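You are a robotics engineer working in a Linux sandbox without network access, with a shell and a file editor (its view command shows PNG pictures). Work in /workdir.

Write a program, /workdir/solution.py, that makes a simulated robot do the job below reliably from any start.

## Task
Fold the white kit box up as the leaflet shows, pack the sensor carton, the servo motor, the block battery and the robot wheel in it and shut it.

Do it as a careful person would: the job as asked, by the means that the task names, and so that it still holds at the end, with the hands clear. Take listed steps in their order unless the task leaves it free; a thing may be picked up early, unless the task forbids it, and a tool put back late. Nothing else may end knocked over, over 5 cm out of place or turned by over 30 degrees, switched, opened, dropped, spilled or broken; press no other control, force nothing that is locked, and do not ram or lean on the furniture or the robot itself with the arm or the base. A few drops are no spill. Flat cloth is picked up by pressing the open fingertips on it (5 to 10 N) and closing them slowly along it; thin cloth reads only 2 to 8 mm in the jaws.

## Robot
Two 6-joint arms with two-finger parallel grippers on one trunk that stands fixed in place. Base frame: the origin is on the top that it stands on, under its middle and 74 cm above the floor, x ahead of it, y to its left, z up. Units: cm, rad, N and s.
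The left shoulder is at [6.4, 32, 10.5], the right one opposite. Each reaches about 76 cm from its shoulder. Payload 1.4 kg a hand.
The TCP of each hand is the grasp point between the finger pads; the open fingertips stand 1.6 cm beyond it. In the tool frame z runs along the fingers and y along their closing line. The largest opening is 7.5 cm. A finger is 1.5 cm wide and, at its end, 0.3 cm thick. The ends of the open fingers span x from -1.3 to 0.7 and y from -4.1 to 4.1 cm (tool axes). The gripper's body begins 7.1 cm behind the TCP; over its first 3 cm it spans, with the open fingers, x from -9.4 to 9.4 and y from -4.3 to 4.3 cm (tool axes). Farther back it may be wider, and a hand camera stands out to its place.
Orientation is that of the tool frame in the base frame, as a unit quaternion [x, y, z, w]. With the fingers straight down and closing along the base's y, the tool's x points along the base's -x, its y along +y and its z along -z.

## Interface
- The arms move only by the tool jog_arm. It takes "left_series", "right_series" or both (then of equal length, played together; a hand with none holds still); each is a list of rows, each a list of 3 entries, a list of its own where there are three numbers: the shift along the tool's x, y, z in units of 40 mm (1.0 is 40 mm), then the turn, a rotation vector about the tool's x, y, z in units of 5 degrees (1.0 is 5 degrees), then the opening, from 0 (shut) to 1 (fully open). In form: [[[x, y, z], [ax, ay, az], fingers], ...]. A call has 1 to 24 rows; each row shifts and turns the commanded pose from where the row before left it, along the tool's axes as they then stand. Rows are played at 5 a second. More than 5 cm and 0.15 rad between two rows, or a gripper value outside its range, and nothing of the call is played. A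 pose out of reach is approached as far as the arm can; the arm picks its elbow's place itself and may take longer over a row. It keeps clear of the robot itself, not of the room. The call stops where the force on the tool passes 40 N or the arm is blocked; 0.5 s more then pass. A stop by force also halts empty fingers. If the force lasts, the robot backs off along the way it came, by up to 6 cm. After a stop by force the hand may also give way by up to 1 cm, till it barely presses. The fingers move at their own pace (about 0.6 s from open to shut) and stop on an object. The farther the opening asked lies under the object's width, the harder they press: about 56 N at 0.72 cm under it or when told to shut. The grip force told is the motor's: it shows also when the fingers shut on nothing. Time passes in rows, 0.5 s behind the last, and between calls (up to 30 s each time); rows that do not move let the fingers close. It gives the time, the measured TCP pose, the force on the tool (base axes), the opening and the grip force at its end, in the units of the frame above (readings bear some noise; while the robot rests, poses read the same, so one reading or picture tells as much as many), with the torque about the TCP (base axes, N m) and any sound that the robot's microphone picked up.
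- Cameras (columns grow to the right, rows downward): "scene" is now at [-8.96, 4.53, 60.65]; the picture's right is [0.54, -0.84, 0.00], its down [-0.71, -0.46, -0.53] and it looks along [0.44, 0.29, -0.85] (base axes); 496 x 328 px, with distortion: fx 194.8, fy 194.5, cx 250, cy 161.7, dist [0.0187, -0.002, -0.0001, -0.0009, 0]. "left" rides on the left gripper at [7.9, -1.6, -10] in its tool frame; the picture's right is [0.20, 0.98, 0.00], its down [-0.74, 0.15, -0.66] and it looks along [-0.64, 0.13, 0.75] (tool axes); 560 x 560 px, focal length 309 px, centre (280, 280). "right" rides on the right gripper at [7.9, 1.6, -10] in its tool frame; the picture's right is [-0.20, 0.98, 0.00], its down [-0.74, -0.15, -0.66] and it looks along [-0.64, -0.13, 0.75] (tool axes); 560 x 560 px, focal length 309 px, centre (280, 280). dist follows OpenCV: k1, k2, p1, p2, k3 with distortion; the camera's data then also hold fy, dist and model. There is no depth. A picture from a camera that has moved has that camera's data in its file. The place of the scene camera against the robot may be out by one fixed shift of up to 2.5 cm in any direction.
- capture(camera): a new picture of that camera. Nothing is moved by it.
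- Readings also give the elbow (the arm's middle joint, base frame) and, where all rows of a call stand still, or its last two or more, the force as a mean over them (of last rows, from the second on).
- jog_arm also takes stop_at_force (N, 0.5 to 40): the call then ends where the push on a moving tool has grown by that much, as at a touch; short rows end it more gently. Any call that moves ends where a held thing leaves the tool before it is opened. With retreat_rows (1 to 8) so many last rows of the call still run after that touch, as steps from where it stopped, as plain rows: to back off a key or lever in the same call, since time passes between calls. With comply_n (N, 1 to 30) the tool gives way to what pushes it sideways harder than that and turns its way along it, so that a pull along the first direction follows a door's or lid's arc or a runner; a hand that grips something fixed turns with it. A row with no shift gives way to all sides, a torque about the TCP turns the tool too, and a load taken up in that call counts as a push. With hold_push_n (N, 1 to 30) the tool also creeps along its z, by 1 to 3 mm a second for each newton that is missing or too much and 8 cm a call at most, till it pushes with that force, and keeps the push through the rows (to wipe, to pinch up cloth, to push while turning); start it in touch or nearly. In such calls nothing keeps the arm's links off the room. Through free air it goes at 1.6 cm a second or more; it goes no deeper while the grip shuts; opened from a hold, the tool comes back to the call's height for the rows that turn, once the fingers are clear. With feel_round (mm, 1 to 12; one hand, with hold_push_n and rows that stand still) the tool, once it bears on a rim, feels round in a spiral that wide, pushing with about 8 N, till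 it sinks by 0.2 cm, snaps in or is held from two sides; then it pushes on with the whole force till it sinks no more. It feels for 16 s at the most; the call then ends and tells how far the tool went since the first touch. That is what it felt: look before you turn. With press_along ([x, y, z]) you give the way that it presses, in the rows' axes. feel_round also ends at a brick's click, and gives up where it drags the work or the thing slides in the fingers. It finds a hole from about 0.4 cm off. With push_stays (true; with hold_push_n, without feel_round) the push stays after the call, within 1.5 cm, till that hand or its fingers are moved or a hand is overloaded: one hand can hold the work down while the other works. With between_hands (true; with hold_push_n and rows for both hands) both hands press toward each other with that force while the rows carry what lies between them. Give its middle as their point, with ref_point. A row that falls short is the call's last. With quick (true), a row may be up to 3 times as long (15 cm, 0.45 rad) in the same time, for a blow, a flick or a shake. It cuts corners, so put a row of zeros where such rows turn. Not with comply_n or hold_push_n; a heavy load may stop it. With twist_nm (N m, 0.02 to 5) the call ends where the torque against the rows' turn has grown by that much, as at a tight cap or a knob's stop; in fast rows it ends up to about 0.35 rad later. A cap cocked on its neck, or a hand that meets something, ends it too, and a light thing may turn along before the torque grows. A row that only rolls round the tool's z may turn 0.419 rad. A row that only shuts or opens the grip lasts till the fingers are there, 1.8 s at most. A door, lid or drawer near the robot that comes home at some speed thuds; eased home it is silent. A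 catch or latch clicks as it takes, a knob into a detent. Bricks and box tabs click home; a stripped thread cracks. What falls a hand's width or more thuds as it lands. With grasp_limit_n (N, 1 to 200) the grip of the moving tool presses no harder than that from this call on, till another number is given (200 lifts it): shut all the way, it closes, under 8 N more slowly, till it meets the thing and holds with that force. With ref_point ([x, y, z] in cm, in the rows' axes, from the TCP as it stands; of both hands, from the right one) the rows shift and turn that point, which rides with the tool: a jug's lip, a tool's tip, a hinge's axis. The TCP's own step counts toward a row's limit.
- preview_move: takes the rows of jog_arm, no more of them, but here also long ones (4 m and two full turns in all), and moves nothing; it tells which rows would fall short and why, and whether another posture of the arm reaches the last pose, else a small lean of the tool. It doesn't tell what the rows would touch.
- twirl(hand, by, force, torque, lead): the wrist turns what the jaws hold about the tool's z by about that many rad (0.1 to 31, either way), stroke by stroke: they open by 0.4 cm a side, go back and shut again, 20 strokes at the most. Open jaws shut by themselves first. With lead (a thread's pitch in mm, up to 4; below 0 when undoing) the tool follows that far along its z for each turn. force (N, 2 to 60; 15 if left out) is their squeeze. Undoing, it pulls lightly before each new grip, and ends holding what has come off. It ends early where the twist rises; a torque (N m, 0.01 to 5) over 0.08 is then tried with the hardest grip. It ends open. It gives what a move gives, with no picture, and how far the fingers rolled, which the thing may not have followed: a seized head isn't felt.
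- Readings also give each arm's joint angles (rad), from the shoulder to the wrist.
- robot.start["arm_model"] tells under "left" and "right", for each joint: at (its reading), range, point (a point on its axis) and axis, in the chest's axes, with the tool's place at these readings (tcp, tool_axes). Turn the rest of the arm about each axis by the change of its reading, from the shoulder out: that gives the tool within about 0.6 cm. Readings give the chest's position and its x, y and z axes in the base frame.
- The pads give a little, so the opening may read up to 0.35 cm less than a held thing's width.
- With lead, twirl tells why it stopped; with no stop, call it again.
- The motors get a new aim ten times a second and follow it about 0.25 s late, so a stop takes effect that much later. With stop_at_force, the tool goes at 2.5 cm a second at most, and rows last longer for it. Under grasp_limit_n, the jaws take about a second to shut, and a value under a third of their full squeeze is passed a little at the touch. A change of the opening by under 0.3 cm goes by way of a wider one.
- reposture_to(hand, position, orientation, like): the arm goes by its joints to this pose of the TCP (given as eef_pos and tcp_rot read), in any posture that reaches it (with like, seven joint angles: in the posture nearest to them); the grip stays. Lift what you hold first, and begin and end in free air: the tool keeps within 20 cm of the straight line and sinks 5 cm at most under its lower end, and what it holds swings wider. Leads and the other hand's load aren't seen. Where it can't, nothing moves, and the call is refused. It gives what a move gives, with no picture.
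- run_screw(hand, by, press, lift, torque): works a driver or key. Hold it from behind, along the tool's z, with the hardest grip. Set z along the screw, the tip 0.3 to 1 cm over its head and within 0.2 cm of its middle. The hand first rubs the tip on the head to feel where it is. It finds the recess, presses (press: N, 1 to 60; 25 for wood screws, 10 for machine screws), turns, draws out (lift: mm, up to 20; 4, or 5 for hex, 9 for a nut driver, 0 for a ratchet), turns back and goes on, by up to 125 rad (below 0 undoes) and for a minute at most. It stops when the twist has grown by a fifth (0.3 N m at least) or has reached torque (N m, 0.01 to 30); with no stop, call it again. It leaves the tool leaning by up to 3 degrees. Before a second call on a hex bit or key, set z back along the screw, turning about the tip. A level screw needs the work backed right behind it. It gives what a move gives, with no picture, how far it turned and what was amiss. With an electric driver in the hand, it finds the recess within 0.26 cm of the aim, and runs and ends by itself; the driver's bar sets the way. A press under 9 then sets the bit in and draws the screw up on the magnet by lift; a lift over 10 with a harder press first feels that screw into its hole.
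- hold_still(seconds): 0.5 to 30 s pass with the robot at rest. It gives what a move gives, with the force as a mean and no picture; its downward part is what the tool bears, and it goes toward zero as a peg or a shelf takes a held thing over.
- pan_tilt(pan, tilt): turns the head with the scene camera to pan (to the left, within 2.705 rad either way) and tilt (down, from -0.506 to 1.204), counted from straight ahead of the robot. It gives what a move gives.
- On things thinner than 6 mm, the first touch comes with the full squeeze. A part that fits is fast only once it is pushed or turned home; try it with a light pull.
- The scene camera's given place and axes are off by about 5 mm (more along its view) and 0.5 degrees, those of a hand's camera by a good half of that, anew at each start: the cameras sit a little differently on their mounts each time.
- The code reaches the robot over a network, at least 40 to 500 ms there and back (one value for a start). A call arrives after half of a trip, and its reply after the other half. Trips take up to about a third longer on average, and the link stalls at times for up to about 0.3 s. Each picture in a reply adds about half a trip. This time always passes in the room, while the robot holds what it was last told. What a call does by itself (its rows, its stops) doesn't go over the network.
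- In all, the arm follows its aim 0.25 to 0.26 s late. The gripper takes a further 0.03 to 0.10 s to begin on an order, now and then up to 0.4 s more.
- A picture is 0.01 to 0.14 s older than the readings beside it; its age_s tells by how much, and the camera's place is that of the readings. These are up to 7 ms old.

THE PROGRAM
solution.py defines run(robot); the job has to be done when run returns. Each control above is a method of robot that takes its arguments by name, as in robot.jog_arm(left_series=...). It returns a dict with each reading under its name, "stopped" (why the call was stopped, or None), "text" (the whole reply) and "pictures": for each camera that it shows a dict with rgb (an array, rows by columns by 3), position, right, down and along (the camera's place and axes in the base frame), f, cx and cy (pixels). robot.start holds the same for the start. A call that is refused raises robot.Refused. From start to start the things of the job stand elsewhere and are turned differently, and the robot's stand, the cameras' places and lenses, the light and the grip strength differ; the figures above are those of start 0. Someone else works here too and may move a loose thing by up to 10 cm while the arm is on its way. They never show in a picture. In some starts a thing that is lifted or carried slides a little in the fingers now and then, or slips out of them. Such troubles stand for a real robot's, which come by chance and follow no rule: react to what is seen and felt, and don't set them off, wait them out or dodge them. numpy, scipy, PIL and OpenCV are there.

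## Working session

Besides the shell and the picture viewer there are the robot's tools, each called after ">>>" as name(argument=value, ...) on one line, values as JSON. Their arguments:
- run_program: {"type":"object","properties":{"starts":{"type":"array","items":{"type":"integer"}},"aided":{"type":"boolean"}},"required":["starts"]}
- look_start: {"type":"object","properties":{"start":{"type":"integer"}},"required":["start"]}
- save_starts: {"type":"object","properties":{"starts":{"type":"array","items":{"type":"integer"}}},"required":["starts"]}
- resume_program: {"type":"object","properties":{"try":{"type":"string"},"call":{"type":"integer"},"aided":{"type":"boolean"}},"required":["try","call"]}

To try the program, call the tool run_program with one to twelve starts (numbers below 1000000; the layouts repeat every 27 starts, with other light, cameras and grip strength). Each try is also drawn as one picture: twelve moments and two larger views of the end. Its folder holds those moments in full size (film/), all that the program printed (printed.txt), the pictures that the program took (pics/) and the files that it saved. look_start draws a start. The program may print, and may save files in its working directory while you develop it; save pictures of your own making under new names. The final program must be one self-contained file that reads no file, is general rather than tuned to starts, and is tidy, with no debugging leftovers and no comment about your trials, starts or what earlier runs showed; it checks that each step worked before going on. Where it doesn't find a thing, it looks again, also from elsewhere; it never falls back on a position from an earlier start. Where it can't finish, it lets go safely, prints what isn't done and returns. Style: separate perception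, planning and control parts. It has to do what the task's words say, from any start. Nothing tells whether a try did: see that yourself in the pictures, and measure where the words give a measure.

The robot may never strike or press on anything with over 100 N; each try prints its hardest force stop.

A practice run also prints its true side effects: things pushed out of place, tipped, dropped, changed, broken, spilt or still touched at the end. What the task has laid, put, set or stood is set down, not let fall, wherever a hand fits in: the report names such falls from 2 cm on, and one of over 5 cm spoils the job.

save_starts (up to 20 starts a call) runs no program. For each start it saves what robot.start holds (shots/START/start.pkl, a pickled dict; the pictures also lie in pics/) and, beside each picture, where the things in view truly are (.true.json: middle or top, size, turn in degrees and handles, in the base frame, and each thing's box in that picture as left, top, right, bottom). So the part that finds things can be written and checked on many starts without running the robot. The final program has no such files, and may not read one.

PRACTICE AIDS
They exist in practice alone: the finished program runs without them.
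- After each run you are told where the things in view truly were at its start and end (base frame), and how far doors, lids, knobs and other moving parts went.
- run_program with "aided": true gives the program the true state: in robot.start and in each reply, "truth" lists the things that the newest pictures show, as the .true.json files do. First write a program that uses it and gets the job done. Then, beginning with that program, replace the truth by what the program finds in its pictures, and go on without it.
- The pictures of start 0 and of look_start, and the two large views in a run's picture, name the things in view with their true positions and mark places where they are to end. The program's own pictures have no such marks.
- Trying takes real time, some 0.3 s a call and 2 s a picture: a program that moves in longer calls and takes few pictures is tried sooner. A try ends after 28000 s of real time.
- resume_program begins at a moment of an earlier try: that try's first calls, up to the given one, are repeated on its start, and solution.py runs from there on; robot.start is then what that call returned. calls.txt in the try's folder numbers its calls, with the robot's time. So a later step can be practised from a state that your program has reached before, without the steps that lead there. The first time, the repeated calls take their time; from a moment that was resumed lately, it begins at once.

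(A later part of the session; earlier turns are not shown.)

>>> run_program(starts=[27,28,29,34,35,36,38,40,42,46,48,52], aided=true)

```text
start 27: the program ran to its end; ended at 23 s after 22 calls; force stops 0; side effects: none; picture: runs/044_start27/film.png
truly, at the start (base frame, cm): white kit box middle [24.1, 19.1, 0.2], turned 101.0 degrees; sensor carton middle [23.0, 60.2, 1.3], turned 58.0 degrees; white kit box inside top [23.9, 19.1, 0.3], turned 101.0 degrees; servo motor middle [30.1, 55.0, 1.4], turned 49.0 degrees; block battery middle [24.9, 47.9, 1.3], turned 60.0 degrees; robot wheel middle [18.0, 52.9, 1.3], turned 54.0 degrees; kit tray middle [23.9, 54.0, 0.6], turned 54.0 degrees; white kit box right back ear middle [13.2, 27.6, 0.2], turned to 0.0 degrees (shut 90.0, open 0.0); white kit box right side middle [22.0, 29.4, 0.2], turned to -0.0 degrees (shut 90.0, open 0.0); white kit box right front ear middle [31.0, 31.3, 0.2], turned to -0.0 degrees (shut 90.0, open 0.0); white kit box right lid wing middle [4.7, 24.9, 0.2], turned to 0.0 degrees (shut 90.0, open 0.0); kit box leaflet middle [-21.9, 35.2, 13.3], turned 84.0 degrees; white kit box left front ear middle [35.2, 10.7, 0.2], turned to -0.0 degrees (shut 90.0, open 0.0); white kit box left side middle [26.2, 8.8, 0.2], turned to -0.0 degrees (shut 90.0, open 0.0); white kit box left back ear middle [17.4, 7.1, 0.2], turned to 0.0 degrees (shut 90.0, open 0.0)
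truly, at the end (base frame, cm): white kit box middle [24.1, 19.1, 0.2], turned 101.0 degrees; sensor carton middle [23.0, 60.2, 1.3], turned 58.0 degrees; white kit box inside top [23.9, 19.1, 0.3], turned 101.0 degrees; servo motor middle [30.1, 55.0, 1.4], turned 49.0 degrees; block battery middle [24.9, 47.9, 1.3], turned 60.0 degrees; robot wheel middle [18.0, 52.9, 1.3], turned 54.0 degrees; white kit box right front ear middle [31.0, 31.3, 0.2], turned to -0.0 degrees (shut 90.0, open 0.0); white kit box inner wall middle [38.1, 22.0, 0.2], turned to -0.0 degrees (shut 90.0, open 0.0); white kit box wall top middle [35.6, 21.5, 0.2], turned to -0.0 degrees (shut 90.0, open 0.0); white kit box front wall middle [32.9, 20.9, 0.2], turned to -0.0 degrees (shut 90.0, open 0.0); white kit box right side middle [22.0, 29.4, 0.2], turned to -0.0 degrees (shut 90.0, open 0.0); white kit box left front ear middle [35.2, 10.7, 0.2], turned to -0.0 degrees (shut 90.0, open 0.0); white kit box right back ear middle [13.2, 27.6, 0.2], turned to 0.0 degrees (shut 90.0, open 0.0); kit tray middle [23.9, 54.0, 0.6], turned 54.0 degrees; white kit box back wall middle [15.2, 17.3, 0.2], turned to -0.0 degrees (shut 90.0, open 0.0); white kit box left side middle [26.2, 8.8, 0.2], turned to -0.0 degrees (shut 90.0, open 0.0)
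truly, parts that move: white kit box right back ear turns from 90 (shut) to 0 (open) degrees: 0 at the start, 0 to 0 on the way, 0 at the end; white kit box right side turns from 90 (shut) to 0 (open) degrees: -0 at the start, -0 to -0 on the way, -0 at the end; white kit box right front ear turns from 90 (shut) to 0 (open) degrees: -0 at the start, -0 to -0 on the way, -0 at the end; white kit box right lid wing turns from 90 (shut) to 0 (open) degrees: 0 at the start, 0 to 0 on the way, 0 at the end; white kit box left front ear turns from 90 (shut) to 0 (open) degrees: -0 at the start, -0 to -0 on the way, -0 at the end; white kit box left side turns from 90 (shut) to 0 (open) degrees: -0 at the start, -0 to -0 on the way, -0 at the end; white kit box left back ear turns from 90 (shut) to 0 (open) degrees: 0 at the start, 0 to 0 on the way, 0 at the end; white kit box inner wall turns from 90 (shut) to 0 (open) degrees: -0 at the start, -0 to -0 on the way, -0 at the end

start 28: the program ran to its end; ended at 27 s after 22 calls; force stops 0; side effects: none; picture: runs/044_start28/film.png
truly, at the start (base frame, cm): white kit box middle [24.1, 22.6, 0.2], turned 145.0 degrees; sensor carton middle [25.9, 61.3, 1.3], turned -22.0 degrees; white kit box inside top [24.0, 22.5, 0.3], turned 145.0 degrees; servo motor middle [22.2, 53.4, 1.4], turned -31.0 degrees; block battery middle [14.2, 57.2, 1.3], turned -20.0 degrees; robot wheel middle [17.9, 64.9, 1.3], turned -26.0 degrees; white kit box left front ear middle [38.0, 24.2, 0.2], turned to -0.0 degrees (shut 90.0, open 0.0); white kit box inner wall middle [32.4, 34.4, 0.2], turned to 0.0 degrees (shut 90.0, open 0.0); white kit box wall top middle [30.8, 32.2, 0.2], turned to -0.0 degrees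 (shut 90.0, open 0.0); white kit box front wall middle [29.3, 30.0, 0.2], turned to -0.0 degrees (shut 90.0, open 0.0); white kit box left side middle [32.8, 16.6, 0.2], turned to -0.0 degrees (shut 90.0, open 0.0); white kit box right front ear middle [20.8, 36.2, 0.2], turned to -0.0 degrees (shut 90.0, open 0.0); white kit box left back ear middle [27.6, 9.3, 0.2], turned to 0.0 degrees (shut 90.0, open 0.0); white kit box right side middle [15.5, 28.6, 0.2], turned to -0.0 degrees (shut 90.0, open 0.0); white kit box back wall middle [19.0, 15.2, 0.2], turned to -0.0 degrees (shut 90.0, open 0.0); white kit box right back ear middle [10.4, 21.3, 0.2], turned to 0.0 degrees (shut 90.0, open 0.0)
truly, at the end (base frame, cm): white kit box middle [24.1, 22.6, 0.2], turned 145.0 degrees; white kit box inside top [24.0, 22.5, 0.3], turned 145.0 degrees; block battery middle [14.2, 57.2, 1.3], turned -20.0 degrees; robot wheel middle [17.9, 64.9, 1.3], turned -26.0 degrees; white kit box inner wall middle [32.4, 34.4, 0.2], turned to 0.0 degrees (shut 90.0, open 0.0); white kit box wall top middle [30.8, 32.2, 0.2], turned to -0.0 degrees (shut 90.0, open 0.0); white kit box front wall middle [29.3, 30.0, 0.2], turned to -0.0 degrees (shut 90.0, open 0.0); white kit box left front ear middle [38.0, 24.2, 0.2], turned to -0.0 degrees (shut 90.0, open 0.0); white kit box right front ear middle [20.8, 36.2, 0.2], turned to -0.0 degrees (shut 90.0, open 0.0); white kit box left side middle [32.8, 16.6, 0.2], turned to -0.0 degrees (shut 90.0, open 0.0); white kit box right side middle [15.5, 28.6, 0.2], turned to -0.0 degrees (shut 90.0, open 0.0); white kit box back wall middle [19.0, 15.2, 0.2], turned to -0.0 degrees (shut 90.0, open 0.0); white kit box left back ear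 middle [27.6, 9.3, 0.2], turned to 0.0 degrees (shut 90.0, open 0.0); white kit box right back ear middle [10.4, 21.3, 0.2], turned to 0.0 degrees (shut 90.0, open 0.0); kit tray middle [20.1, 59.3, 0.6], turned -26.0 degrees; white kit box lid middle [14.1, 8.2, 0.2], turned to -0.0 degrees (shut 90.0, open 0.0)
truly, parts that move: white kit box left front ear turns from 90 (shut) to 0 (open) degrees: -0 at the start, -0 to -0 on the way, -0 at the end; white kit box inner wall turns from 90 (shut) to 0 (open) degrees: 0 at the start, 0 to 0 on the way, 0 at the end; white kit box wall top turns from 90 (shut) to 0 (open) degrees: -0 at the start, -0 to -0 on the way, -0 at the end; white kit box front wall turns from 90 (shut) to 0 (open) degrees: -0 at the start, -0 to -0 on the way, -0 at the end; white kit box left side turns from 90 (shut) to 0 (open) degrees: -0 at the start, -0 to -0 on the way, -0 at the end; white kit box right front ear turns from 90 (shut) to 0 (open) degrees: -0 at the start, -0 to -0 on the way, -0 at the end; white kit box left back ear turns from 90 (shut) to 0 (open) degrees: 0 at the start, 0 to 0 on the way, 0 at the end; white kit box right side turns from 90 (shut) to 0 (open) degrees: -0 at the start, -0 to -0 on the way, -0 at the end

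start 29: the program ran to its end; ended at 21 s after 22 calls; force stops 0; side effects: none; picture: runs/044_start29/film.png
truly, at the start (base frame, cm): white kit box middle [20.0, 13.4, 0.2], turned 154.0 degrees; sensor carton middle [13.7, 55.3, 1.3], turned -172.0 degrees; white kit box inside top [19.9, 13.2, 0.3], turned 154.0 degrees; servo motor middle [13.1, 64.1, 1.4], turned 179.0 degrees; block battery middle [21.9, 64.7, 1.3], turned -170.0 degrees; robot wheel middle [22.5, 56.1, 1.3], turned -176.0 degrees; white kit box left front ear middle [33.5, 17.1, 0.2], turned to -0.0 degrees (shut 90.0, open 0.0); white kit box inner wall middle [26.3, 26.3, 0.2], turned to 0.0 degrees (shut 90.0, open 0.0); white kit box wall top middle [25.1, 23.9, 0.2], turned to -0.0 degrees (shut 90.0, open 0.0); white kit box front wall middle [23.9, 21.5, 0.2], turned to -0.0 degrees (shut 90.0, open 0.0); white kit box left side middle [29.5, 8.8, 0.2], turned to -0.0 degrees (shut 90.0, open 0.0); white kit box right front ear middle [14.6, 26.3, 0.2], turned to -0.0 degrees (shut 90.0, open 0.0); white kit box left lid wing middle [20.7, -6.8, 0.2], turned to 0.0 degrees (shut 90.0, open 0.0); white kit box right side middle [10.5, 18.0, 0.2], turned to -0.0 degrees (shut 90.0, open 0.0); white kit box left back ear middle [25.5, 0.8, 0.2], turned to 0.0 degrees (shut 90.0, open 0.0); white kit box back wall middle [16.1, 5.3, 0.2], turned to -0.0 degrees (shut 90.0, open 0.0)
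truly, at the end (base frame, cm): white kit box middle [20.0, 13.4, 0.2], turned 154.0 degrees; sensor carton middle [13.7, 55.3, 1.3], turned -172.0 degrees; white kit box inside top [19.9, 13.2, 0.3], turned 154.0 degrees; servo motor middle [13.1, 64.1, 1.4], turned 179.0 degrees; white kit box inner wall middle [26.3, 26.3, 0.2], turned to 0.0 degrees (shut 90.0, open 0.0); white kit box wall top middle [25.1, 23.9, 0.2], turned to -0.0 degrees (shut 90.0, open 0.0); white kit box left front ear middle [33.5, 17.1, 0.2], turned to -0.0 degrees (shut 90.0, open 0.0); white kit box front wall middle [23.9, 21.5, 0.2], turned to -0.0 degrees (shut 90.0, open 0.0); white kit box right front ear middle [14.6, 26.3, 0.2], turned to -0.0 degrees (shut 90.0, open 0.0); white kit box left side middle [29.5, 8.8, 0.2], turned to -0.0 degrees (shut 90.0, open 0.0); white kit box right side middle [10.5, 18.0, 0.2], turned to -0.0 degrees (shut 90.0, open 0.0); white kit box left lid wing middle [20.7, -6.8, 0.2], turned to 0.0 degrees (shut 90.0, open 0.0); kit tray middle [17.8, 60.0, 0.6], turned -176.0 degrees; white kit box left back ear middle [25.5, 0.8, 0.2], turned to 0.0 degrees (shut 90.0, open 0.0); white kit box back wall middle [16.1, 5.3, 0.2], turned to -0.0 degrees (shut 90.0, open 0.0); white kit box right back ear middle [6.7, 9.9, 0.2], turned to 0.0 degrees (shut 90.0, open 0.0)
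truly, parts that move: white kit box left front ear turns from 90 (shut) to 0 (open) degrees: -0 at the start, -0 to -0 on the way, -0 at the end; white kit box inner wall turns from 90 (shut) to 0 (open) degrees: 0 at the start, 0 to 0 on the way, 0 at the end; white kit box wall top turns from 90 (shut) to 0 (open) degrees: -0 at the start, -0 to -0 on the way, -0 at the end; white kit box front wall turns from 90 (shut) to 0 (open) degrees: -0 at the start, -0 to -0 on the way, -0 at the end; white kit box left side turns from 90 (shut) to 0 (open) degrees: -0 at the start, -0 to -0 on the way, -0 at the end; white kit box right front ear turns from 90 (shut) to 0 (open) degrees: -0 at the start, -0 to -0 on the way, -0 at the end; white kit box left lid wing turns from 90 (shut) to 0 (open) degrees: 0 at the start, 0 to 0 on the way, 0 at the end; white kit box right side turns from 90 (shut) to 0 (open) degrees: -0 at the start, -0 to -0 on the way, -0 at the end

start 34: the program ran to its end; ended at 25 s after 22 calls; force stops 0; side effects: none; picture: runs/044_start34/film.png
truly, at the start (base frame, cm): white kit box middle [17.5, -12.4, 0.2], turned 1.0 degrees; sensor carton middle [19.1, -54.8, 1.3], turned 58.0 degrees; white kit box inside top [17.5, -12.3, 0.3], turned 1.0 degrees; servo motor middle [26.2, -59.9, 1.4], turned 49.0 degrees; block battery middle [21.0, -67.1, 1.3], turned 60.0 degrees; robot wheel middle [14.1, -62.0, 1.3], turned 54.0 degrees; kit box leaflet middle [51.4, -22.1, 13.3], turned -102.0 degrees; white kit box right front ear middle [28.2, -21.4, 0.2], turned to -0.0 degrees (shut 90.0, open 0.0); white kit box right side middle [28.0, -12.2, 0.2], turned to -0.0 degrees (shut 90.0, open 0.0); white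 kit box front wall middle [17.7, -21.5, 0.2], turned to -0.0 degrees (shut 90.0, open 0.0); white kit box wall top middle [17.8, -24.2, 0.2], turned to -0.0 degrees (shut 90.0, open 0.0); white kit box inner wall middle [17.8, -26.8, 0.2], turned to 0.0 degrees (shut 90.0, open 0.0); white kit box right back ear middle [27.8, -3.2, 0.2], turned to 0.0 degrees (shut 90.0, open 0.0); white kit box right lid wing middle [26.5, 5.6, 0.2], turned to 0.0 degrees (shut 90.0, open 0.0); white kit box lid flap middle [16.9, 13.1, 0.2], turned to 0.0 degrees (shut 90.0, open 0.0); white kit box back wall middle [17.3, -3.4, 0.2], turned to -0.0 degrees (shut 90.0, open 0.0)
truly, at the end (base frame, cm): white kit box middle [17.5, -12.4, 0.2], turned 1.0 degrees; kit box leaflet middle [51.4, -22.1, 13.3], turned -102.0 degrees; white kit box right side middle [28.0, -12.2, 0.2], turned to -0.0 degrees (shut 90.0, open 0.0); white kit box lid flap middle [16.9, 13.1, 0.2], turned to 0.0 degrees (shut 90.0, open 0.0); white kit box right lid wing middle [26.5, 5.6, 0.2], turned to 0.0 degrees (shut 90.0, open 0.0); white kit box right back ear middle [27.8, -3.2, 0.2], turned to 0.0 degrees (shut 90.0, open 0.0); white kit box lid middle [17.1, 5.1, 0.2], turned to -0.0 degrees (shut 90.0, open 0.0); white kit box back wall middle [17.3, -3.4, 0.2], turned to -0.0 degrees (shut 90.0, open 0.0); white kit box left side middle [7.0, -12.7, 0.2], turned to -0.0 degrees (shut 90.0, open 0.0); white kit box left lid wing middle [7.6, 5.2, 0.2], turned to 0.0 degrees (shut 90.0, open 0.0)
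truly, parts that move: white kit box right front ear turns from 90 (shut) to 0 (open) degrees: -0 at the start, -0 to -0 on the way, -0 at the end; white kit box right side turns from 90 (shut) to 0 (open) degrees: -0 at the start, -0 to -0 on the way, -0 at the end; white kit box front wall turns from 90 (shut) to 0 (open) degrees: -0 at the start, -0 to -0 on the way, -0 at the end; white kit box wall top turns from 90 (shut) to 0 (open) degrees: -0 at the start, -0 to -0 on the way, -0 at the end; white kit box inner wall turns from 90 (shut) to 0 (open) degrees: 0 at the start, 0 to 0 on the way, 0 at the end; white kit box right back ear turns from 90 (shut) to 0 (open) degrees: 0 at the start, 0 to 0 on the way, 0 at the end; white kit box right lid wing turns from 90 (shut) to 0 (open) degrees: 0 at the start, 0 to 0 on the way, 0 at the end; white kit box lid flap turns from 90 (shut) to 0 (open) degrees: 0 at the start, 0 to 0 on the way, 0 at the end

start 35: the program ran to its end; ended at 31 s after 22 calls; force stops 0; side effects: none; picture: runs/044_start35/film.png
truly, at the start (base frame, cm): white kit box middle [21.5, 20.6, 0.2], turned 107.0 degrees; sensor carton middle [20.9, 55.2, 1.3], turned -38.0 degrees; white kit box inside top [21.3, 20.5, 0.3], turned 107.0 degrees; servo motor middle [15.1, 48.7, 1.4], turned -47.0 degrees; block battery middle [8.5, 54.6, 1.3], turned -36.0 degrees; robot wheel middle [14.3, 61.0, 1.3], turned -42.0 degrees; white kit box inner wall middle [35.2, 24.8, 0.2], turned to 0.0 degrees (shut 90.0, open 0.0); white kit box wall top middle [32.7, 24.0, 0.2], turned to -0.0 degrees (shut 90.0, open 0.0); white kit box front wall middle [30.1, 23.2, 0.2], turned to -0.0 degrees (shut 90.0,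 open 0.0); white kit box right front ear middle [27.2, 33.3, 0.2], turned to -0.0 degrees (shut 90.0, open 0.0); white kit box left front ear middle [33.4, 13.3, 0.2], turned to -0.0 degrees (shut 90.0, open 0.0); white kit box right side middle [18.4, 30.6, 0.2], turned to -0.0 degrees (shut 90.0, open 0.0); white kit box left side middle [24.6, 10.5, 0.2], turned to -0.0 degrees (shut 90.0, open 0.0); white kit box back wall middle [12.9, 17.9, 0.2], turned to -0.0 degrees (shut 90.0, open 0.0); white kit box right back ear middle [9.8, 27.9, 0.2], turned to 0.0 degrees (shut 90.0, open 0.0); white kit box left back ear middle [16.0, 7.9, 0.2], turned to 0.0 degrees (shut 90.0, open 0.0)
truly, at the end (base frame, cm): white kit box middle [21.5, 20.6, 0.2], turned 107.0 degrees; sensor carton middle [20.9, 55.2, 1.3], turned -38.0 degrees; white kit box inside top [21.3, 20.5, 0.3], turned 107.0 degrees; servo motor middle [15.1, 48.7, 1.4], turned -47.0 degrees; block battery middle [8.5, 54.6, 1.3], turned -36.0 degrees; robot wheel middle [14.3, 61.0, 1.3], turned -42.0 degrees; white kit box inner wall middle [35.2, 24.8, 0.2], turned to 0.0 degrees (shut 90.0, open 0.0); white kit box right front ear middle [27.2, 33.3, 0.2], turned to -0.0 degrees (shut 90.0, open 0.0); white kit box wall top middle [32.7, 24.0, 0.2], turned to -0.0 degrees (shut 90.0, open 0.0); white kit box front wall middle [30.1, 23.2, 0.2], turned to -0.0 degrees (shut 90.0, open 0.0); white kit box right side middle [18.4, 30.6, 0.2], turned to -0.0 degrees (shut 90.0, open 0.0); white kit box left front ear middle [33.4, 13.3, 0.2], turned to -0.0 degrees (shut 90.0, open 0.0); white kit box left side middle [24.6, 10.5, 0.2], turned to -0.0 degrees (shut 90.0, open 0.0); white kit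 box right back ear middle [9.8, 27.9, 0.2], turned to 0.0 degrees (shut 90.0, open 0.0); white kit box back wall middle [12.9, 17.9, 0.2], turned to -0.0 degrees (shut 90.0, open 0.0); kit tray middle [14.7, 54.9, 0.6], turned -42.0 degrees
truly, parts that move: white kit box inner wall turns from 90 (shut) to 0 (open) degrees: 0 at the start, 0 to 0 on the way, 0 at the end; white kit box wall top turns from 90 (shut) to 0 (open) degrees: -0 at the start, -0 to -0 on the way, -0 at the end; white kit box front wall turns from 90 (shut) to 0 (open) degrees: -0 at the start, -0 to -0 on the way, -0 at the end; white kit box right front ear turns from 90 (shut) to 0 (open) degrees: -0 at the start, -0 to -0 on the way, -0 at the end; white kit box left front ear turns from 90 (shut) to 0 (open) degrees: -0 at the start, -0 to -0 on the way, -0 at the end; white kit box right side turns from 90 (shut) to 0 (open) degrees: -0 at the start, -0 to -0 on the way, -0 at the end; white kit box left side turns from 90 (shut) to 0 (open) degrees: -0 at the start, -0 to -0 on the way, -0 at the end; white kit box back wall turns from 90 (shut) to 0 (open) degrees: -0 at the start, -0 to -0 on the way, -0 at the end

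start 36: the program ran to its end; ended at 34 s after 22 calls; force stops 0; side effects: none; picture: runs/044_start36/film.png
truly, at the start (base frame, cm): white kit box middle [15.2, -13.0, 0.2], turned 101.0 degrees; sensor carton middle [30.7, 3.8, 1.3], turned 158.0 degrees; white kit box inside top [15.1, -13.1, 0.3], turned 101.0 degrees; servo motor middle [34.6, 11.7, 1.4], turned 149.0 degrees; block battery middle [42.5, 7.8, 1.3], turned 160.0 degrees; robot wheel middle [38.7, 0.1, 1.3], turned 154.0 degrees; white kit box left front ear middle [26.3, -21.6, 0.2], turned to -0.0 degrees (shut 90.0, open 0.0); kit tray middle [36.6, 5.8, 0.6], turned 154.0 degrees; white kit box inner wall middle [29.3, -10.3, 0.2], turned to 0.0 degrees (shut 90.0, open 0.0); white kit box wall top middle [26.7, -10.8, 0.2], turned to -0.0 degrees (shut 90.0, open 0.0); white kit box left side middle [17.2, -23.3, 0.2], turned to -0.0 degrees (shut 90.0, open 0.0); white kit box front wall middle [24.1, -11.3, 0.2], turned to -0.0 degrees (shut 90.0, open 0.0); white kit box right front ear middle [22.3, -0.9, 0.2], turned to -0.0 degrees (shut 90.0, open 0.0); white kit box left back ear middle [8.4, -25.0, 0.2], turned to 0.0 degrees (shut 90.0, open 0.0); white kit box right side middle [13.2, -2.7, 0.2], turned to -0.0 degrees (shut 90.0, open 0.0); white kit box back wall middle [6.4, -14.7, 0.2], turned to -0.0 degrees (shut 90.0, open 0.0)
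truly, at the end (base frame, cm): white kit box middle [15.2, -13.0, 0.2], turned 101.0 degrees; sensor carton middle [30.7, 3.8, 1.3], turned 158.0 degrees; servo motor middle [34.6, 11.7, 1.4], turned 149.0 degrees; block battery middle [42.5, 7.8, 1.3], turned 160.0 degrees; robot wheel middle [38.7, 0.1, 1.3], turned 154.0 degrees; white kit box inner wall middle [29.3, -10.3, 0.2], turned to 0.0 degrees (shut 90.0, open 0.0); white kit box wall top middle [26.7, -10.8, 0.2], turned to -0.0 degrees (shut 90.0, open 0.0); white kit box front wall middle [24.1, -11.3, 0.2], turned to -0.0 degrees (shut 90.0, open 0.0); kit tray middle [36.6, 5.8, 0.6], turned 154.0 degrees; white kit box right front ear middle [22.3, -0.9, 0.2], turned to -0.0 degrees (shut 90.0, open 0.0); white kit box right side middle [13.2, -2.7, 0.2], turned to -0.0 degrees (shut 90.0, open 0.0)
truly, parts that move: white kit box left front ear turns from 90 (shut) to 0 (open) degrees: -0 at the start, -0 to -0 on the way, -0 at the end; white kit box inner wall turns from 90 (shut) to 0 (open) degrees: 0 at the start, 0 to 0 on the way, 0 at the end; white kit box wall top turns from 90 (shut) to 0 (open) degrees: -0 at the start, -0 to -0 on the way, -0 at the end; white kit box left side turns from 90 (shut) to 0 (open) degrees: -0 at the start, -0 to -0 on the way, -0 at the end; white kit box front wall turns from 90 (shut) to 0 (open) degrees: -0 at the start, -0 to -0 on the way, -0 at the end; white kit box right front ear turns from 90 (shut) to 0 (open) degrees: -0 at the start, -0 to -0 on the way, -0 at the end; white kit box left back ear turns from 90 (shut) to 0 (open) degrees: 0 at the start, 0 to 0 on the way, 0 at the end; white kit box right side turns from 90 (shut) to 0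 (open) degrees: -0 at the start, -0 to -0 on the way, -0 at the end

start 38: the program ran to its end; ended at 22 s after 22 calls; force stops 0; side effects: none; picture: runs/044_start38/film.png
truly, at the start (base frame, cm): white kit box middle [20.4, -8.3, 0.2], turned -25.0 degrees; sensor carton middle [14.7, -60.8, 1.3], turned -174.0 degrees; white kit box inside top [20.4, -8.1, 0.3], turned -25.0 degrees; servo motor middle [14.4, -52.1, 1.4], turned 177.0 degrees; block battery middle [23.3, -51.8, 1.3], turned -172.0 degrees; robot wheel middle [23.5, -60.4, 1.3], turned -178.0 degrees; kit box leaflet middle [52.6, -17.5, 13.3], turned -83.0 degrees; white kit box right front ear middle [26.0, -21.1, 0.2], turned to -0.0 degrees (shut 90.0, open 0.0); white kit box lid flap middle [31.2, 14.9, 0.2], turned to 0.0 degrees (shut 90.0, open 0.0); white kit box right side middle [29.9, -12.7, 0.2], turned to -0.0 degrees (shut 90.0, open 0.0); white kit box lid middle [27.8, 7.6, 0.2], turned to -0.0 degrees (shut 90.0, open 0.0); white kit box right lid wing middle [36.5, 3.9, 0.2], turned to 0.0 degrees (shut 90.0, open 0.0); white kit box right back ear middle [33.7, -4.6, 0.2], turned to 0.0 degrees (shut 90.0, open 0.0); white kit box wall top middle [15.4, -18.9, 0.2], turned to -0.0 degrees (shut 90.0, open 0.0); white kit box front wall middle [16.5, -16.5, 0.2], turned to -0.0 degrees (shut 90.0, open 0.0); white kit box left lid wing middle [19.3, 11.9, 0.2], turned to 0.0 degrees (shut 90.0, open 0.0)
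truly, at the end (base frame, cm): white kit box middle [20.4, -8.3, 0.2], turned -25.0 degrees; kit box leaflet middle [52.6, -17.5, 13.3], turned -83.0 degrees; white kit box lid flap middle [31.2, 14.9, 0.2], turned to 0.0 degrees (shut 90.0, open 0.0); white kit box right side middle [29.9, -12.7, 0.2], turned to -0.0 degrees (shut 90.0, open 0.0); white kit box lid middle [27.8, 7.6, 0.2], turned to -0.0 degrees (shut 90.0, open 0.0); white kit box left lid wing middle [19.3, 11.9, 0.2], turned to 0.0 degrees (shut 90.0, open 0.0); white kit box right back ear middle [33.7, -4.6, 0.2], turned to 0.0 degrees (shut 90.0, open 0.0); white kit box right lid wing middle [36.5, 3.9, 0.2], turned to 0.0 degrees (shut 90.0, open 0.0); white kit box back wall middle [24.2, -0.1, 0.2], turned to -0.0 degrees (shut 90.0, open 0.0); white kit box left back ear middle [14.6, 4.3, 0.2], turned to 0.0 degrees (shut 90.0, open 0.0); white kit box left side middle [10.8, -3.8, 0.2], turned to -0.0 degrees (shut 90.0, open 0.0)
truly, parts that move: white kit box right front ear turns from 90 (shut) to 0 (open) degrees: -0 at the start, -0 to -0 on the way, -0 at the end; white kit box lid flap turns from 90 (shut) to 0 (open) degrees: 0 at the start, 0 to 0 on the way, 0 at the end; white kit box right side turns from 90 (shut) to 0 (open) degrees: -0 at the start, -0 to -0 on the way, -0 at the end; white kit box lid turns from 90 (shut) to 0 (open) degrees: -0 at the start, -0 to -0 on the way, -0 at the end; white kit box right lid wing turns from 90 (shut) to 0 (open) degrees: 0 at the start, 0 to 0 on the way, 0 at the end; white kit box right back ear turns from 90 (shut) to 0 (open) degrees: 0 at the start, 0 to 0 on the way, 0 at the end; white kit box wall top turns from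 90 (shut) to 0 (open) degrees: -0 at the start, -0 to -0 on the way, -0 at the end; white kit box front wall turns from 90 (shut) to 0 (open) degrees: -0 at the start, -0 to -0 on the way, -0 at the end

start 40: the program ran to its end; ended at 29 s after 22 calls; force stops 0; side effects: none; picture: runs/044_start40/film.png
truly, at the start (base frame, cm): white kit box middle [24.9, 15.0, 0.2], turned 58.0 degrees; sensor carton middle [19.0, 45.7, 1.3], turned 175.0 degrees; white kit box inside top [24.7, 15.1, 0.3], turned 58.0 degrees; servo motor middle [20.3, 54.4, 1.4], turned 166.0 degrees; block battery middle [29.1, 53.1, 1.3], turned 177.0 degrees; robot wheel middle [27.7, 44.6, 1.3], turned 171.0 degrees; kit tray middle [24.0, 49.4, 0.6], turned 171.0 degrees; white kit box right lid wing middle [14.7, 32.4, 0.2], turned to 0.0 degrees (shut 90.0, open 0.0); white kit box right back ear middle [22.8, 28.6, 0.2], turned to 0.0 degrees (shut 90.0, open 0.0); white kit box lid flap middle [3.2, 28.5, 0.2], turned to 0.0 degrees (shut 90.0, open 0.0); white kit box lid middle [10.0, 24.2, 0.2], turned to -0.0 degrees (shut 90.0, open 0.0); white kit box left front ear middle [27.2, 1.2, 0.2], turned to -0.0 degrees (shut 90.0, open 0.0); white kit box right side middle [30.4, 23.9, 0.2], turned to -0.0 degrees (shut 90.0, open 0.0); white kit box back wall middle [17.2, 19.7, 0.2], turned to -0.0 degrees (shut 90.0, open 0.0); white kit box inner wall middle [37.1, 7.4, 0.2], turned to 0.0 degrees (shut 90.0, open 0.0); white kit box wall top middle [34.8, 8.8, 0.2], turned to -0.0 degrees (shut 90.0, open 0.0)
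truly, at the end (base frame, cm): white kit box middle [24.9, 15.0, 0.2], turned 58.0 degrees; sensor carton middle [19.0, 45.7, 1.3], turned 175.0 degrees; white kit box inside top [24.7, 15.1, 0.3], turned 58.0 degrees; servo motor middle [20.3, 54.4, 1.4], turned 166.0 degrees; block battery middle [29.1, 53.1, 1.3], turned 177.0 degrees; robot wheel middle [27.7, 44.6, 1.3], turned 171.0 degrees; white kit box right side middle [30.4, 23.9, 0.2], turned to -0.0 degrees (shut 90.0, open 0.0); white kit box right back ear middle [22.8, 28.6, 0.2], turned to 0.0 degrees (shut 90.0, open 0.0); white kit box right front ear middle [38.3, 19.0, 0.2], turned to -0.0 degrees (shut 90.0, open 0.0); kit tray middle [24.0, 49.4, 0.6], turned 171.0 degrees; white kit box right lid wing middle [14.7, 32.4, 0.2], turned to 0.0 degrees (shut 90.0, open 0.0); white kit box back wall middle [17.2, 19.7, 0.2], turned to -0.0 degrees (shut 90.0, open 0.0); white kit box front wall middle [32.6, 10.2, 0.2], turned to -0.0 degrees (shut 90.0, open 0.0); white kit box wall top middle [34.8, 8.8, 0.2], turned to -0.0 degrees (shut 90.0, open 0.0); white kit box inner wall middle [37.1, 7.4, 0.2], turned to 0.0 degrees (shut 90.0, open 0.0); white kit box lid middle [10.0, 24.2, 0.2], turned to -0.0 degrees (shut 90.0, open 0.0)
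truly, parts that move: white kit box right lid wing turns from 90 (shut) to 0 (open) degrees: 0 at the start, 0 to 0 on the way, 0 at the end; white kit box right back ear turns from 90 (shut) to 0 (open) degrees: 0 at the start, 0 to 0 on the way, 0 at the end; white kit box lid flap turns from 90 (shut) to 0 (open) degrees: 0 at the start, 0 to 0 on the way, 0 at the end; white kit box lid turns from 90 (shut) to 0 (open) degrees: -0 at the start, -0 to -0 on the way, -0 at the end; white kit box left front ear turns from 90 (shut) to 0 (open) degrees: -0 at the start, -0 to -0 on the way, -0 at the end; white kit box right side turns from 90 (shut) to 0 (open) degrees: -0 at the start, -0 to -0 on the way, -0 at the end; white kit box back wall turns from 90 (shut) to 0 (open) degrees: -0 at the start, -0 to -0 on the way, -0 at the end; white kit box inner wall turns from 90 (shut) to 0 (open) degrees: 0 at the start, 0 to 0 on the way, 0 at the end

start 42: the program ran to its end; ended at 27 s after 22 calls; force stops 0; side effects: none; picture: runs/044_start42/film.png
truly, at the start (base frame, cm): white kit box middle [26.4, 17.6, 0.2], turned -161.0 degrees; sensor carton middle [21.6, 59.2, 1.3], turned -169.0 degrees; white kit box inside top [26.4, 17.5, 0.3], turned -161.0 degrees; servo motor middle [20.5, 67.9, 1.4], turned -178.0 degrees; block battery middle [29.3, 69.0, 1.3], turned -167.0 degrees; robot wheel middle [30.3, 60.4, 1.3], turned -173.0 degrees; white kit box left front ear middle [33.2, 29.9, 0.2], turned to -0.0 degrees (shut 90.0, open 0.0); white kit box left side middle [36.3, 21.1, 0.2], turned to -0.0 degrees (shut 90.0, open 0.0); white kit box left back ear middle [39.3, 12.7, 0.2], turned to 0.0 degrees (shut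 90.0, open 0.0); white kit box front wall middle [23.4, 26.2, 0.2], turned to -0.0 degrees (shut 90.0, open 0.0); white kit box wall top middle [22.5, 28.7, 0.2], turned to -0.0 degrees (shut 90.0, open 0.0); white kit box inner wall middle [21.6, 31.2, 0.2], turned to -0.0 degrees (shut 90.0, open 0.0); white kit box back wall middle [29.4, 9.1, 0.2], turned to -0.0 degrees (shut 90.0, open 0.0); white kit box lid flap middle [34.9, -6.5, 0.2], turned to 0.0 degrees (shut 90.0, open 0.0); white kit box left lid wing middle [41.2, 4.0, 0.2], turned to 0.0 degrees (shut 90.0, open 0.0); white kit box right front ear middle [13.4, 22.9, 0.2], turned to -0.0 degrees (shut 90.0, open 0.0)
truly, at the end (base frame, cm): white kit box middle [26.4, 17.6, 0.2], turned -161.0 degrees; sensor carton middle [21.6, 59.2, 1.3], turned -169.0 degrees; white kit box inside top [26.4, 17.5, 0.3], turned -161.0 degrees; servo motor middle [20.5, 67.9, 1.4], turned -178.0 degrees; white kit box left front ear middle [33.2, 29.9, 0.2], turned to -0.0 degrees (shut 90.0, open 0.0); white kit box left side middle [36.3, 21.1, 0.2], turned to -0.0 degrees (shut 90.0, open 0.0); white kit box wall top middle [22.5, 28.7, 0.2], turned to -0.0 degrees (shut 90.0, open 0.0); white kit box front wall middle [23.4, 26.2, 0.2], turned to -0.0 degrees (shut 90.0, open 0.0); white kit box inner wall middle [21.6, 31.2, 0.2], turned to -0.0 degrees (shut 90.0, open 0.0); white kit box left back ear middle [39.3, 12.7, 0.2], turned to 0.0 degrees (shut 90.0, open 0.0); white kit box right front ear middle [13.4, 22.9, 0.2], turned to -0.0 degrees (shut 90.0, open 0.0); white kit box back wall middle [29.4, 9.1, 0.2], turned to -0.0 degrees (shut 90.0, open 0.0); white kit box right side middle [16.5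, 14.1, 0.2], turned to -0.0 degrees (shut 90.0, open 0.0); white kit box lid flap middle [34.9, -6.5, 0.2], turned to 0.0 degrees (shut 90.0, open 0.0); white kit box left lid wing middle [41.2, 4.0, 0.2], turned to 0.0 degrees (shut 90.0, open 0.0); white kit box right back ear middle [19.5, 5.7, 0.2], turned to 0.0 degrees (shut 90.0, open 0.0)
truly, parts that move: white kit box left front ear turns from 90 (shut) to 0 (open) degrees: -0 at the start, -0 to -0 on the way, -0 at the end; white kit box left side turns from 90 (shut) to 0 (open) degrees: -0 at the start, -0 to -0 on the way, -0 at the end; white kit box left back ear turns from 90 (shut) to 0 (open) degrees: 0 at the start, 0 to 0 on the way, 0 at the end; white kit box front wall turns from 90 (shut) to 0 (open) degrees: -0 at the start, -0 to -0 on the way, -0 at the end; white kit box wall top turns from 90 (shut) to 0 (open) degrees: -0 at the start, -0 to -0 on the way, -0 at the end; white kit box inner wall turns from 90 (shut) to 0 (open) degrees: -0 at the start, -0 to -0 on the way, -0 at the end; white kit box back wall turns from 90 (shut) to 0 (open) degrees: -0 at the start, -0 to -0 on the way, -0 at the end; white kit box lid flap turns from 90 (shut) to 0 (open) degrees: 0 at the start, 0 to 0 on the way, 0 at the end

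start 46: the program ran to its end; ended at 23 s after 22 calls; force stops 0; side effects: none; picture: runs/044_start46/film.png
truly, at the start (base frame, cm): white kit box middle [17.7, -11.5, 0.2], turned 37.0 degrees; sensor carton middle [13.3, -63.9, 1.3], turned -172.0 degrees; white kit box inside top [17.5, -11.4, 0.3], turned 37.0 degrees; servo motor middle [12.6, -55.1, 1.4], turned 179.0 degrees; block battery middle [21.4, -54.4, 1.3], turned -170.0 degrees; robot wheel middle [22.0, -63.0, 1.3], turned -176.0 degrees; white kit box inner wall middle [26.3, -22.9, 0.2], turned to 0.0 degrees (shut 90.0, open 0.0); white kit box wall top middle [24.7, -20.8, 0.2], turned to -0.0 degrees (shut 90.0, open 0.0); white kit box right front ear middle [31.6, -12.5, 0.2], turned to -0.0 degrees (shut 90.0, open 0.0); white kit box front wall middle [23.1, -18.7, 0.2], turned to -0.0 degrees (shut 90.0, open 0.0); kit box leaflet middle [56.0, -12.5, 13.3], turned -107.0 degrees; white kit box left front ear middle [14.9, -25.2, 0.2], turned to -0.0 degrees (shut 90.0, open 0.0); white kit box right side middle [26.0, -5.1, 0.2], turned to -0.0 degrees (shut 90.0, open 0.0); white kit box left side middle [9.3, -17.8, 0.2], turned to -0.0 degrees (shut 90.0, open 0.0); white kit box right lid wing middle [14.4, 8.4, 0.2], turned to 0.0 degrees (shut 90.0, open 0.0); white kit box right back ear middle [20.6, 2.0, 0.2], turned to 0.0 degrees (shut 90.0, open 0.0)
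truly, at the end (base frame, cm): white kit box middle [17.7, -11.5, 0.2], turned 37.0 degrees; white kit box front wall middle [23.1, -18.7, 0.2], turned to -0.0 degrees (shut 90.0, open 0.0); white kit box right front ear middle [31.6, -12.5, 0.2], turned to -0.0 degrees (shut 90.0, open 0.0); kit box leaflet middle [56.0, -12.5, 13.3], turned -107.0 degrees; white kit box right side middle [26.0, -5.1, 0.2], turned to -0.0 degrees (shut 90.0, open 0.0); white kit box right lid wing middle [14.4, 8.4, 0.2], turned to 0.0 degrees (shut 90.0, open 0.0); white kit box right back ear middle [20.6, 2.0, 0.2], turned to 0.0 degrees (shut 90.0, open 0.0); white kit box back wall middle [12.2, -4.3, 0.2], turned to -0.0 degrees (shut 90.0, open 0.0)
truly, parts that move: white kit box inner wall turns from 90 (shut) to 0 (open) degrees: 0 at the start, 0 to 0 on the way, 0 at the end; white kit box wall top turns from 90 (shut) to 0 (open) degrees: -0 at the start, -0 to -0 on the way, -0 at the end; white kit box right front ear turns from 90 (shut) to 0 (open) degrees: -0 at the start, -0 to -0 on the way, -0 at the end; white kit box front wall turns from 90 (shut) to 0 (open) degrees: -0 at the start, -0 to -0 on the way, -0 at the end; white kit box left front ear turns from 90 (shut) to 0 (open) degrees: -0 at the start, -0 to -0 on the way, -0 at the end; white kit box right side turns from 90 (shut) to 0 (open) degrees: -0 at the start, -0 to -0 on the way, -0 at the end; white kit box left side turns from 90 (shut) to 0 (open) degrees: -0 at the start, -0 to -0 on the way, -0 at the end; white kit box right lid wing turns from 90 (shut) to 0 (open) degrees: 0 at the start, 0 to 0 on the way, 0 at the end

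start 48: the program ran to its end; ended at 28 s after 22 calls; force stops 0; side effects: none; picture: runs/044_start48/film.png
truly, at the start (base frame, cm): white kit box middle [29.3, -23.4, 0.2], turned 171.0 degrees; sensor carton middle [35.4, 18.5, 1.3], turned -82.0 degrees; white kit box inside top [29.3, -23.6, 0.3], turned 171.0 degrees; servo motor middle [26.6, 17.9, 1.4], turned -91.0 degrees; block battery middle [26.0, 26.7, 1.3], turned -80.0 degrees; robot wheel middle [34.6, 27.2, 1.3], turned -86.0 degrees; white kit box left side middle [39.7, -25.0, 0.2], turned to -0.0 degrees (shut 90.0, open 0.0); white kit box left back ear middle [38.3, -33.9, 0.2], turned to 0.0 degrees (shut 90.0, open 0.0); kit tray middle [30.7, 22.6, 0.6], turned -86.0 degrees; white kit box back wall middle [27.9, -32.3, 0.2], turned to -0.0 degrees (shut 90.0, open 0.0); white kit box left front ear middle [41.1, -15.9, 0.2], turned to -0.0 degrees (shut 90.0, open 0.0); white kit box left lid wing middle [35.9, -42.5, 0.2], turned to 0.0 degrees (shut 90.0, open 0.0); white kit box front wall middle [30.7, -14.5, 0.2], turned to -0.0 degrees (shut 90.0, open 0.0); white kit box lid middle [26.6, -40.7, 0.2], turned to -0.0 degrees (shut 90.0, open 0.0); white kit box wall top middle [31.1, -11.8, 0.2], turned to -0.0 degrees (shut 90.0, open 0.0); white kit box inner wall middle [31.5, -9.2, 0.2], turned to 0.0 degrees (shut 90.0, open 0.0)
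truly, at the end (base frame, cm): white kit box middle [29.3, -23.4, 0.2], turned 171.0 degrees; sensor carton middle [35.4, 18.5, 1.3], turned -82.0 degrees; servo motor middle [26.6, 17.9, 1.4], turned -91.0 degrees; block battery middle [26.0, 26.7, 1.3], turned -80.0 degrees; robot wheel middle [34.6, 27.2, 1.3], turned -86.0 degrees; white kit box left back ear middle [38.3, -33.9, 0.2], turned to 0.0 degrees (shut 90.0, open 0.0); white kit box back wall middle [27.9, -32.3, 0.2], turned to -0.0 degrees (shut 90.0, open 0.0); white kit box left side middle [39.7, -25.0, 0.2], turned to -0.0 degrees (shut 90.0, open 0.0); white kit box left lid wing middle [35.9, -42.5, 0.2], turned to 0.0 degrees (shut 90.0, open 0.0); kit tray middle [30.7, 22.6, 0.6], turned -86.0 degrees; white kit box lid middle [26.6, -40.7, 0.2], turned to -0.0 degrees (shut 90.0, open 0.0); white kit box left front ear middle [41.1, -15.9, 0.2], turned to -0.0 degrees (shut 90.0, open 0.0); white kit box front wall middle [30.7, -14.5, 0.2], turned to -0.0 degrees (shut 90.0, open 0.0); white kit box lid flap middle [25.4, -48.7, 0.2], turned to 0.0 degrees (shut 90.0, open 0.0); white kit box wall top middle [31.1, -11.8, 0.2], turned to -0.0 degrees (shut 90.0, open 0.0); white kit box inner wall middle [31.5, -9.2, 0.2], turned to 0.0 degrees (shut 90.0, open 0.0)
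truly, parts that move: white kit box left side turns from 90 (shut) to 0 (open) degrees: -0 at the start, -0 to -0 on the way, -0 at the end; white kit box left back ear turns from 90 (shut) to 0 (open) degrees: 0 at the start, 0 to 0 on the way, 0 at the end; white kit box back wall turns from 90 (shut) to 0 (open) degrees: -0 at the start, -0 to -0 on the way, -0 at the end; white kit box left front ear turns from 90 (shut) to 0 (open) degrees: -0 at the start, -0 to -0 on the way, -0 at the end; white kit box left lid wing turns from 90 (shut) to 0 (open) degrees: 0 at the start, 0 to 0 on the way, 0 at the end; white kit box front wall turns from 90 (shut) to 0 (open) degrees: -0 at the start, -0 to -0 on the way, -0 at the end; white kit box lid turns from 90 (shut) to 0 (open) degrees: -0 at the start, -0 to -0 on the way, -0 at the end; white kit box wall top turns from 90 (shut) to 0 (open) degrees: -0 at the start, -0 to -0 on the way, -0 at the end

start 52: the program ran to its end; ended at 24 s after 22 calls; force stops 0; side effects: none; picture: runs/044_start52/film.png
truly, at the start (base frame, cm): white kit box middle [16.9, -19.2, 0.2], turned 44.0 degrees; sensor carton middle [44.7, 3.9, 1.3], turned -67.0 degrees; white kit box inside top [16.8, -19.1, 0.3], turned 44.0 degrees; servo motor middle [36.4, 1.1, 1.4], turned -76.0 degrees; block battery middle [33.5, 9.4, 1.3], turned -65.0 degrees; robot wheel middle [41.6, 12.2, 1.3], turned -71.0 degrees; white kit box inner wall middle [27.0, -29.5, 0.2], turned to -0.0 degrees (shut 90.0, open 0.0); white kit box right front ear middle [30.9, -18.4, 0.2], turned to -0.0 degrees (shut 90.0, open 0.0); white kit box wall top middle [25.1, -27.6, 0.2], turned to -0.0 degrees (shut 90.0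, open 0.0); kit tray middle [39.1, 6.6, 0.6], turned -71.0 degrees; white kit box front wall middle [23.2, -25.6, 0.2], turned to -0.0 degrees (shut 90.0, open 0.0); white kit box right side middle [24.4, -11.8, 0.2], turned to -0.0 degrees (shut 90.0, open 0.0); white kit box left front ear middle [15.9, -33.1, 0.2], turned to -0.0 degrees (shut 90.0, open 0.0); white kit box left side middle [9.4, -26.6, 0.2], turned to -0.0 degrees (shut 90.0, open 0.0); white kit box right back ear middle [18.1, -5.4, 0.2], turned to 0.0 degrees (shut 90.0, open 0.0); white kit box back wall middle [10.6, -12.7, 0.2], turned to -0.0 degrees (shut 90.0, open 0.0)
truly, at the end (base frame, cm): sensor carton middle [44.7, 3.9, 1.3], turned -67.0 degrees; servo motor middle [36.4, 1.1, 1.4], turned -76.0 degrees; block battery middle [33.5, 9.4, 1.3], turned -65.0 degrees; robot wheel middle [41.6, 12.2, 1.3], turned -71.0 degrees; white kit box right side middle [24.4, -11.8, 0.2], turned to -0.0 degrees (shut 90.0, open 0.0); kit tray middle [39.1, 6.6, 0.6], turned -71.0 degrees; white kit box back wall middle [10.6, -12.7, 0.2], turned to -0.0 degrees (shut 90.0, open 0.0); white kit box right back ear middle [18.1, -5.4, 0.2], turned to 0.0 degrees (shut 90.0, open 0.0); white kit box right lid wing middle [11.2, 0.1, 0.2], turned to 0.0 degrees (shut 90.0, open 0.0)
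truly, parts that move: white kit box inner wall turns from 90 (shut) to 0 (open) degrees: -0 at the start, -0 to -0 on the way, -0 at the end; white kit box right front ear turns from 90 (shut) to 0 (open) degrees: -0 at the start, -0 to -0 on the way, -0 at the end; white kit box wall top turns from 90 (shut) to 0 (open) degrees: -0 at the start, -0 to -0 on the way, -0 at the end; white kit box front wall turns from 90 (shut) to 0 (open) degrees: -0 at the start, -0 to -0 on the way, -0 at the end; white kit box right side turns from 90 (shut) to 0 (open) degrees: -0 at the start, -0 to -0 on the way, -0 at the end; white kit box left front ear turns from 90 (shut) to 0 (open) degrees: -0 at the start, -0 to -0 on the way, -0 at the end; white kit box left side turns from 90 (shut) to 0 (open) degrees: -0 at the start, -0 to -0 on the way, -0 at the end; white kit box right back ear turns from 90 (shut) to 0 (open) degrees: 0 at the start, 0 to 0 on the way, 0 at the end
```

```bash
cd /workdir; cat > tools/scan.py <<'E'
import sys; sys.path.insert(0,'/workdir/tools')
from lib import *
from mont import mont
RUNS=sorted(glob.glob('/workdir/runs/044_*'))+['/workdir/runs/041_start%d'%s for s in (3,4,5,6,10,12,22,23)]
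def scans(run,n=7):
    log=pickle.load(open(run+'/log.pkl','rb')); out=[]; T={}
    for name,k,r in log:
        if name not in('start','pan_tilt','capture'): break
        for t in r.get('truth',[]): T[t['name']]=t
        if 'left_eef_pos' in r: rd=r
        if name!='start' and 'scene' in r.get('pictures',{}):
            v=View(r['pictures']['scene'])
            for h in HANDS:
                q=inverse(h,np.array(rd[h+'_eef_pos']),Rotation.from_quat(rd[h+'_tcp_rot']).as_matrix())[0]; v.hide_balls(*arm_balls(h,q,7.5))
            out.append(v)
    return out,T
E
python3 - <<'E'
import sys; sys.path.insert(0,'/workdir/tools')
from scan import *
ims=[]
xs=np.arange(100,-70,-.5); ys=np.arange(110,-110,-.5); P=np.stack([*np.meshgrid(xs,ys,indexing='ij'),np.zeros((len(xs),len(ys)))],-1)
for run in [RUNS[i] for i in (0,2,3,5,9,10,11,12,16)]:
    V,T=scans(run); st=[]
    if not ims: print([v.position.round(1) for v in V])
    for v in V:
        v.hide_balls(np.outer(np.arange(0,50,1.5),Z),np.r_[[5]*3,[2.2]*31])
        px=v.project(P).astype(np.float32); ok=v.sees(px)&((P-v.position)@v.axes[:,2]>10)
        im=cv2.remap(v.rgb,px[...,0],px[...,1],cv2.INTER_LINEAR).astype(np.float32); im[~ok]=np.nan; st.append(im)
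    import warnings; warnings.simplefilter('ignore')
    ims.append(np.nan_to_num(np.nanmedian(st,0)).astype(np.uint8)[...,::-1].copy())
mont(ims,'view/m.png',3)
E
```

```text
[array([-22.3,   5.8,  60.8]), array([-16.3,   8.5,  60.8]), array([-10.1,   6.1,  60.8]), array([-7.5,  0. , 60.8]), array([-10. ,  -6.1,  60.8]), array([-16.2,  -8.5,  60.8]), array([-22.3,  -5.8,  60.8])]
```

View /workdir/view/m.png

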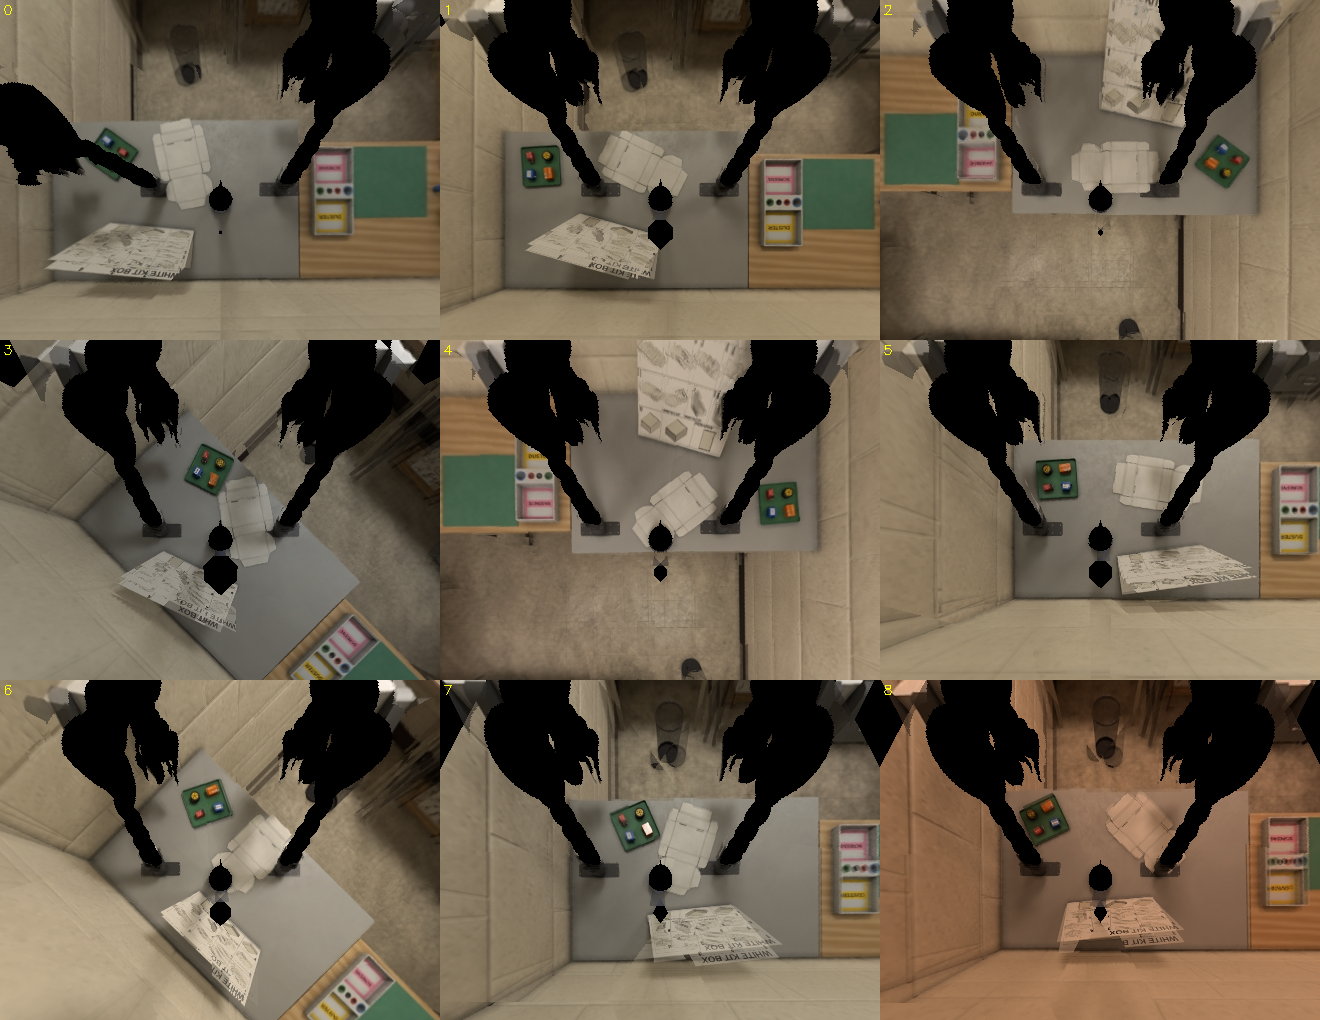

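```bash
cd /workdir; python3 - <<'E'
import sys; sys.path.insert(0,'/workdir/tools')
from scan import *
log,st=load('043_start5'); L={l[0] for l in st['looks']}
ims=[];lab=[]
c=[i for i,(n,k,r) in enumerate(log) if n=='capture' and k['camera']!='scene' and i not in L]
print(c)
for i in c[:4]+[min(j for j in L if j>c[3]), [j for j in sorted(L) if j>c[3]][1]]:
    k=log[i][1]['camera']; ims.append(log[i][2]['pictures'][k]['rgb'][...,::-1].copy()); lab.append(str(i))
mont(ims,'view/m.png',3,.8,lab)
E
```

```text
[511, 532, 553, 573]
```

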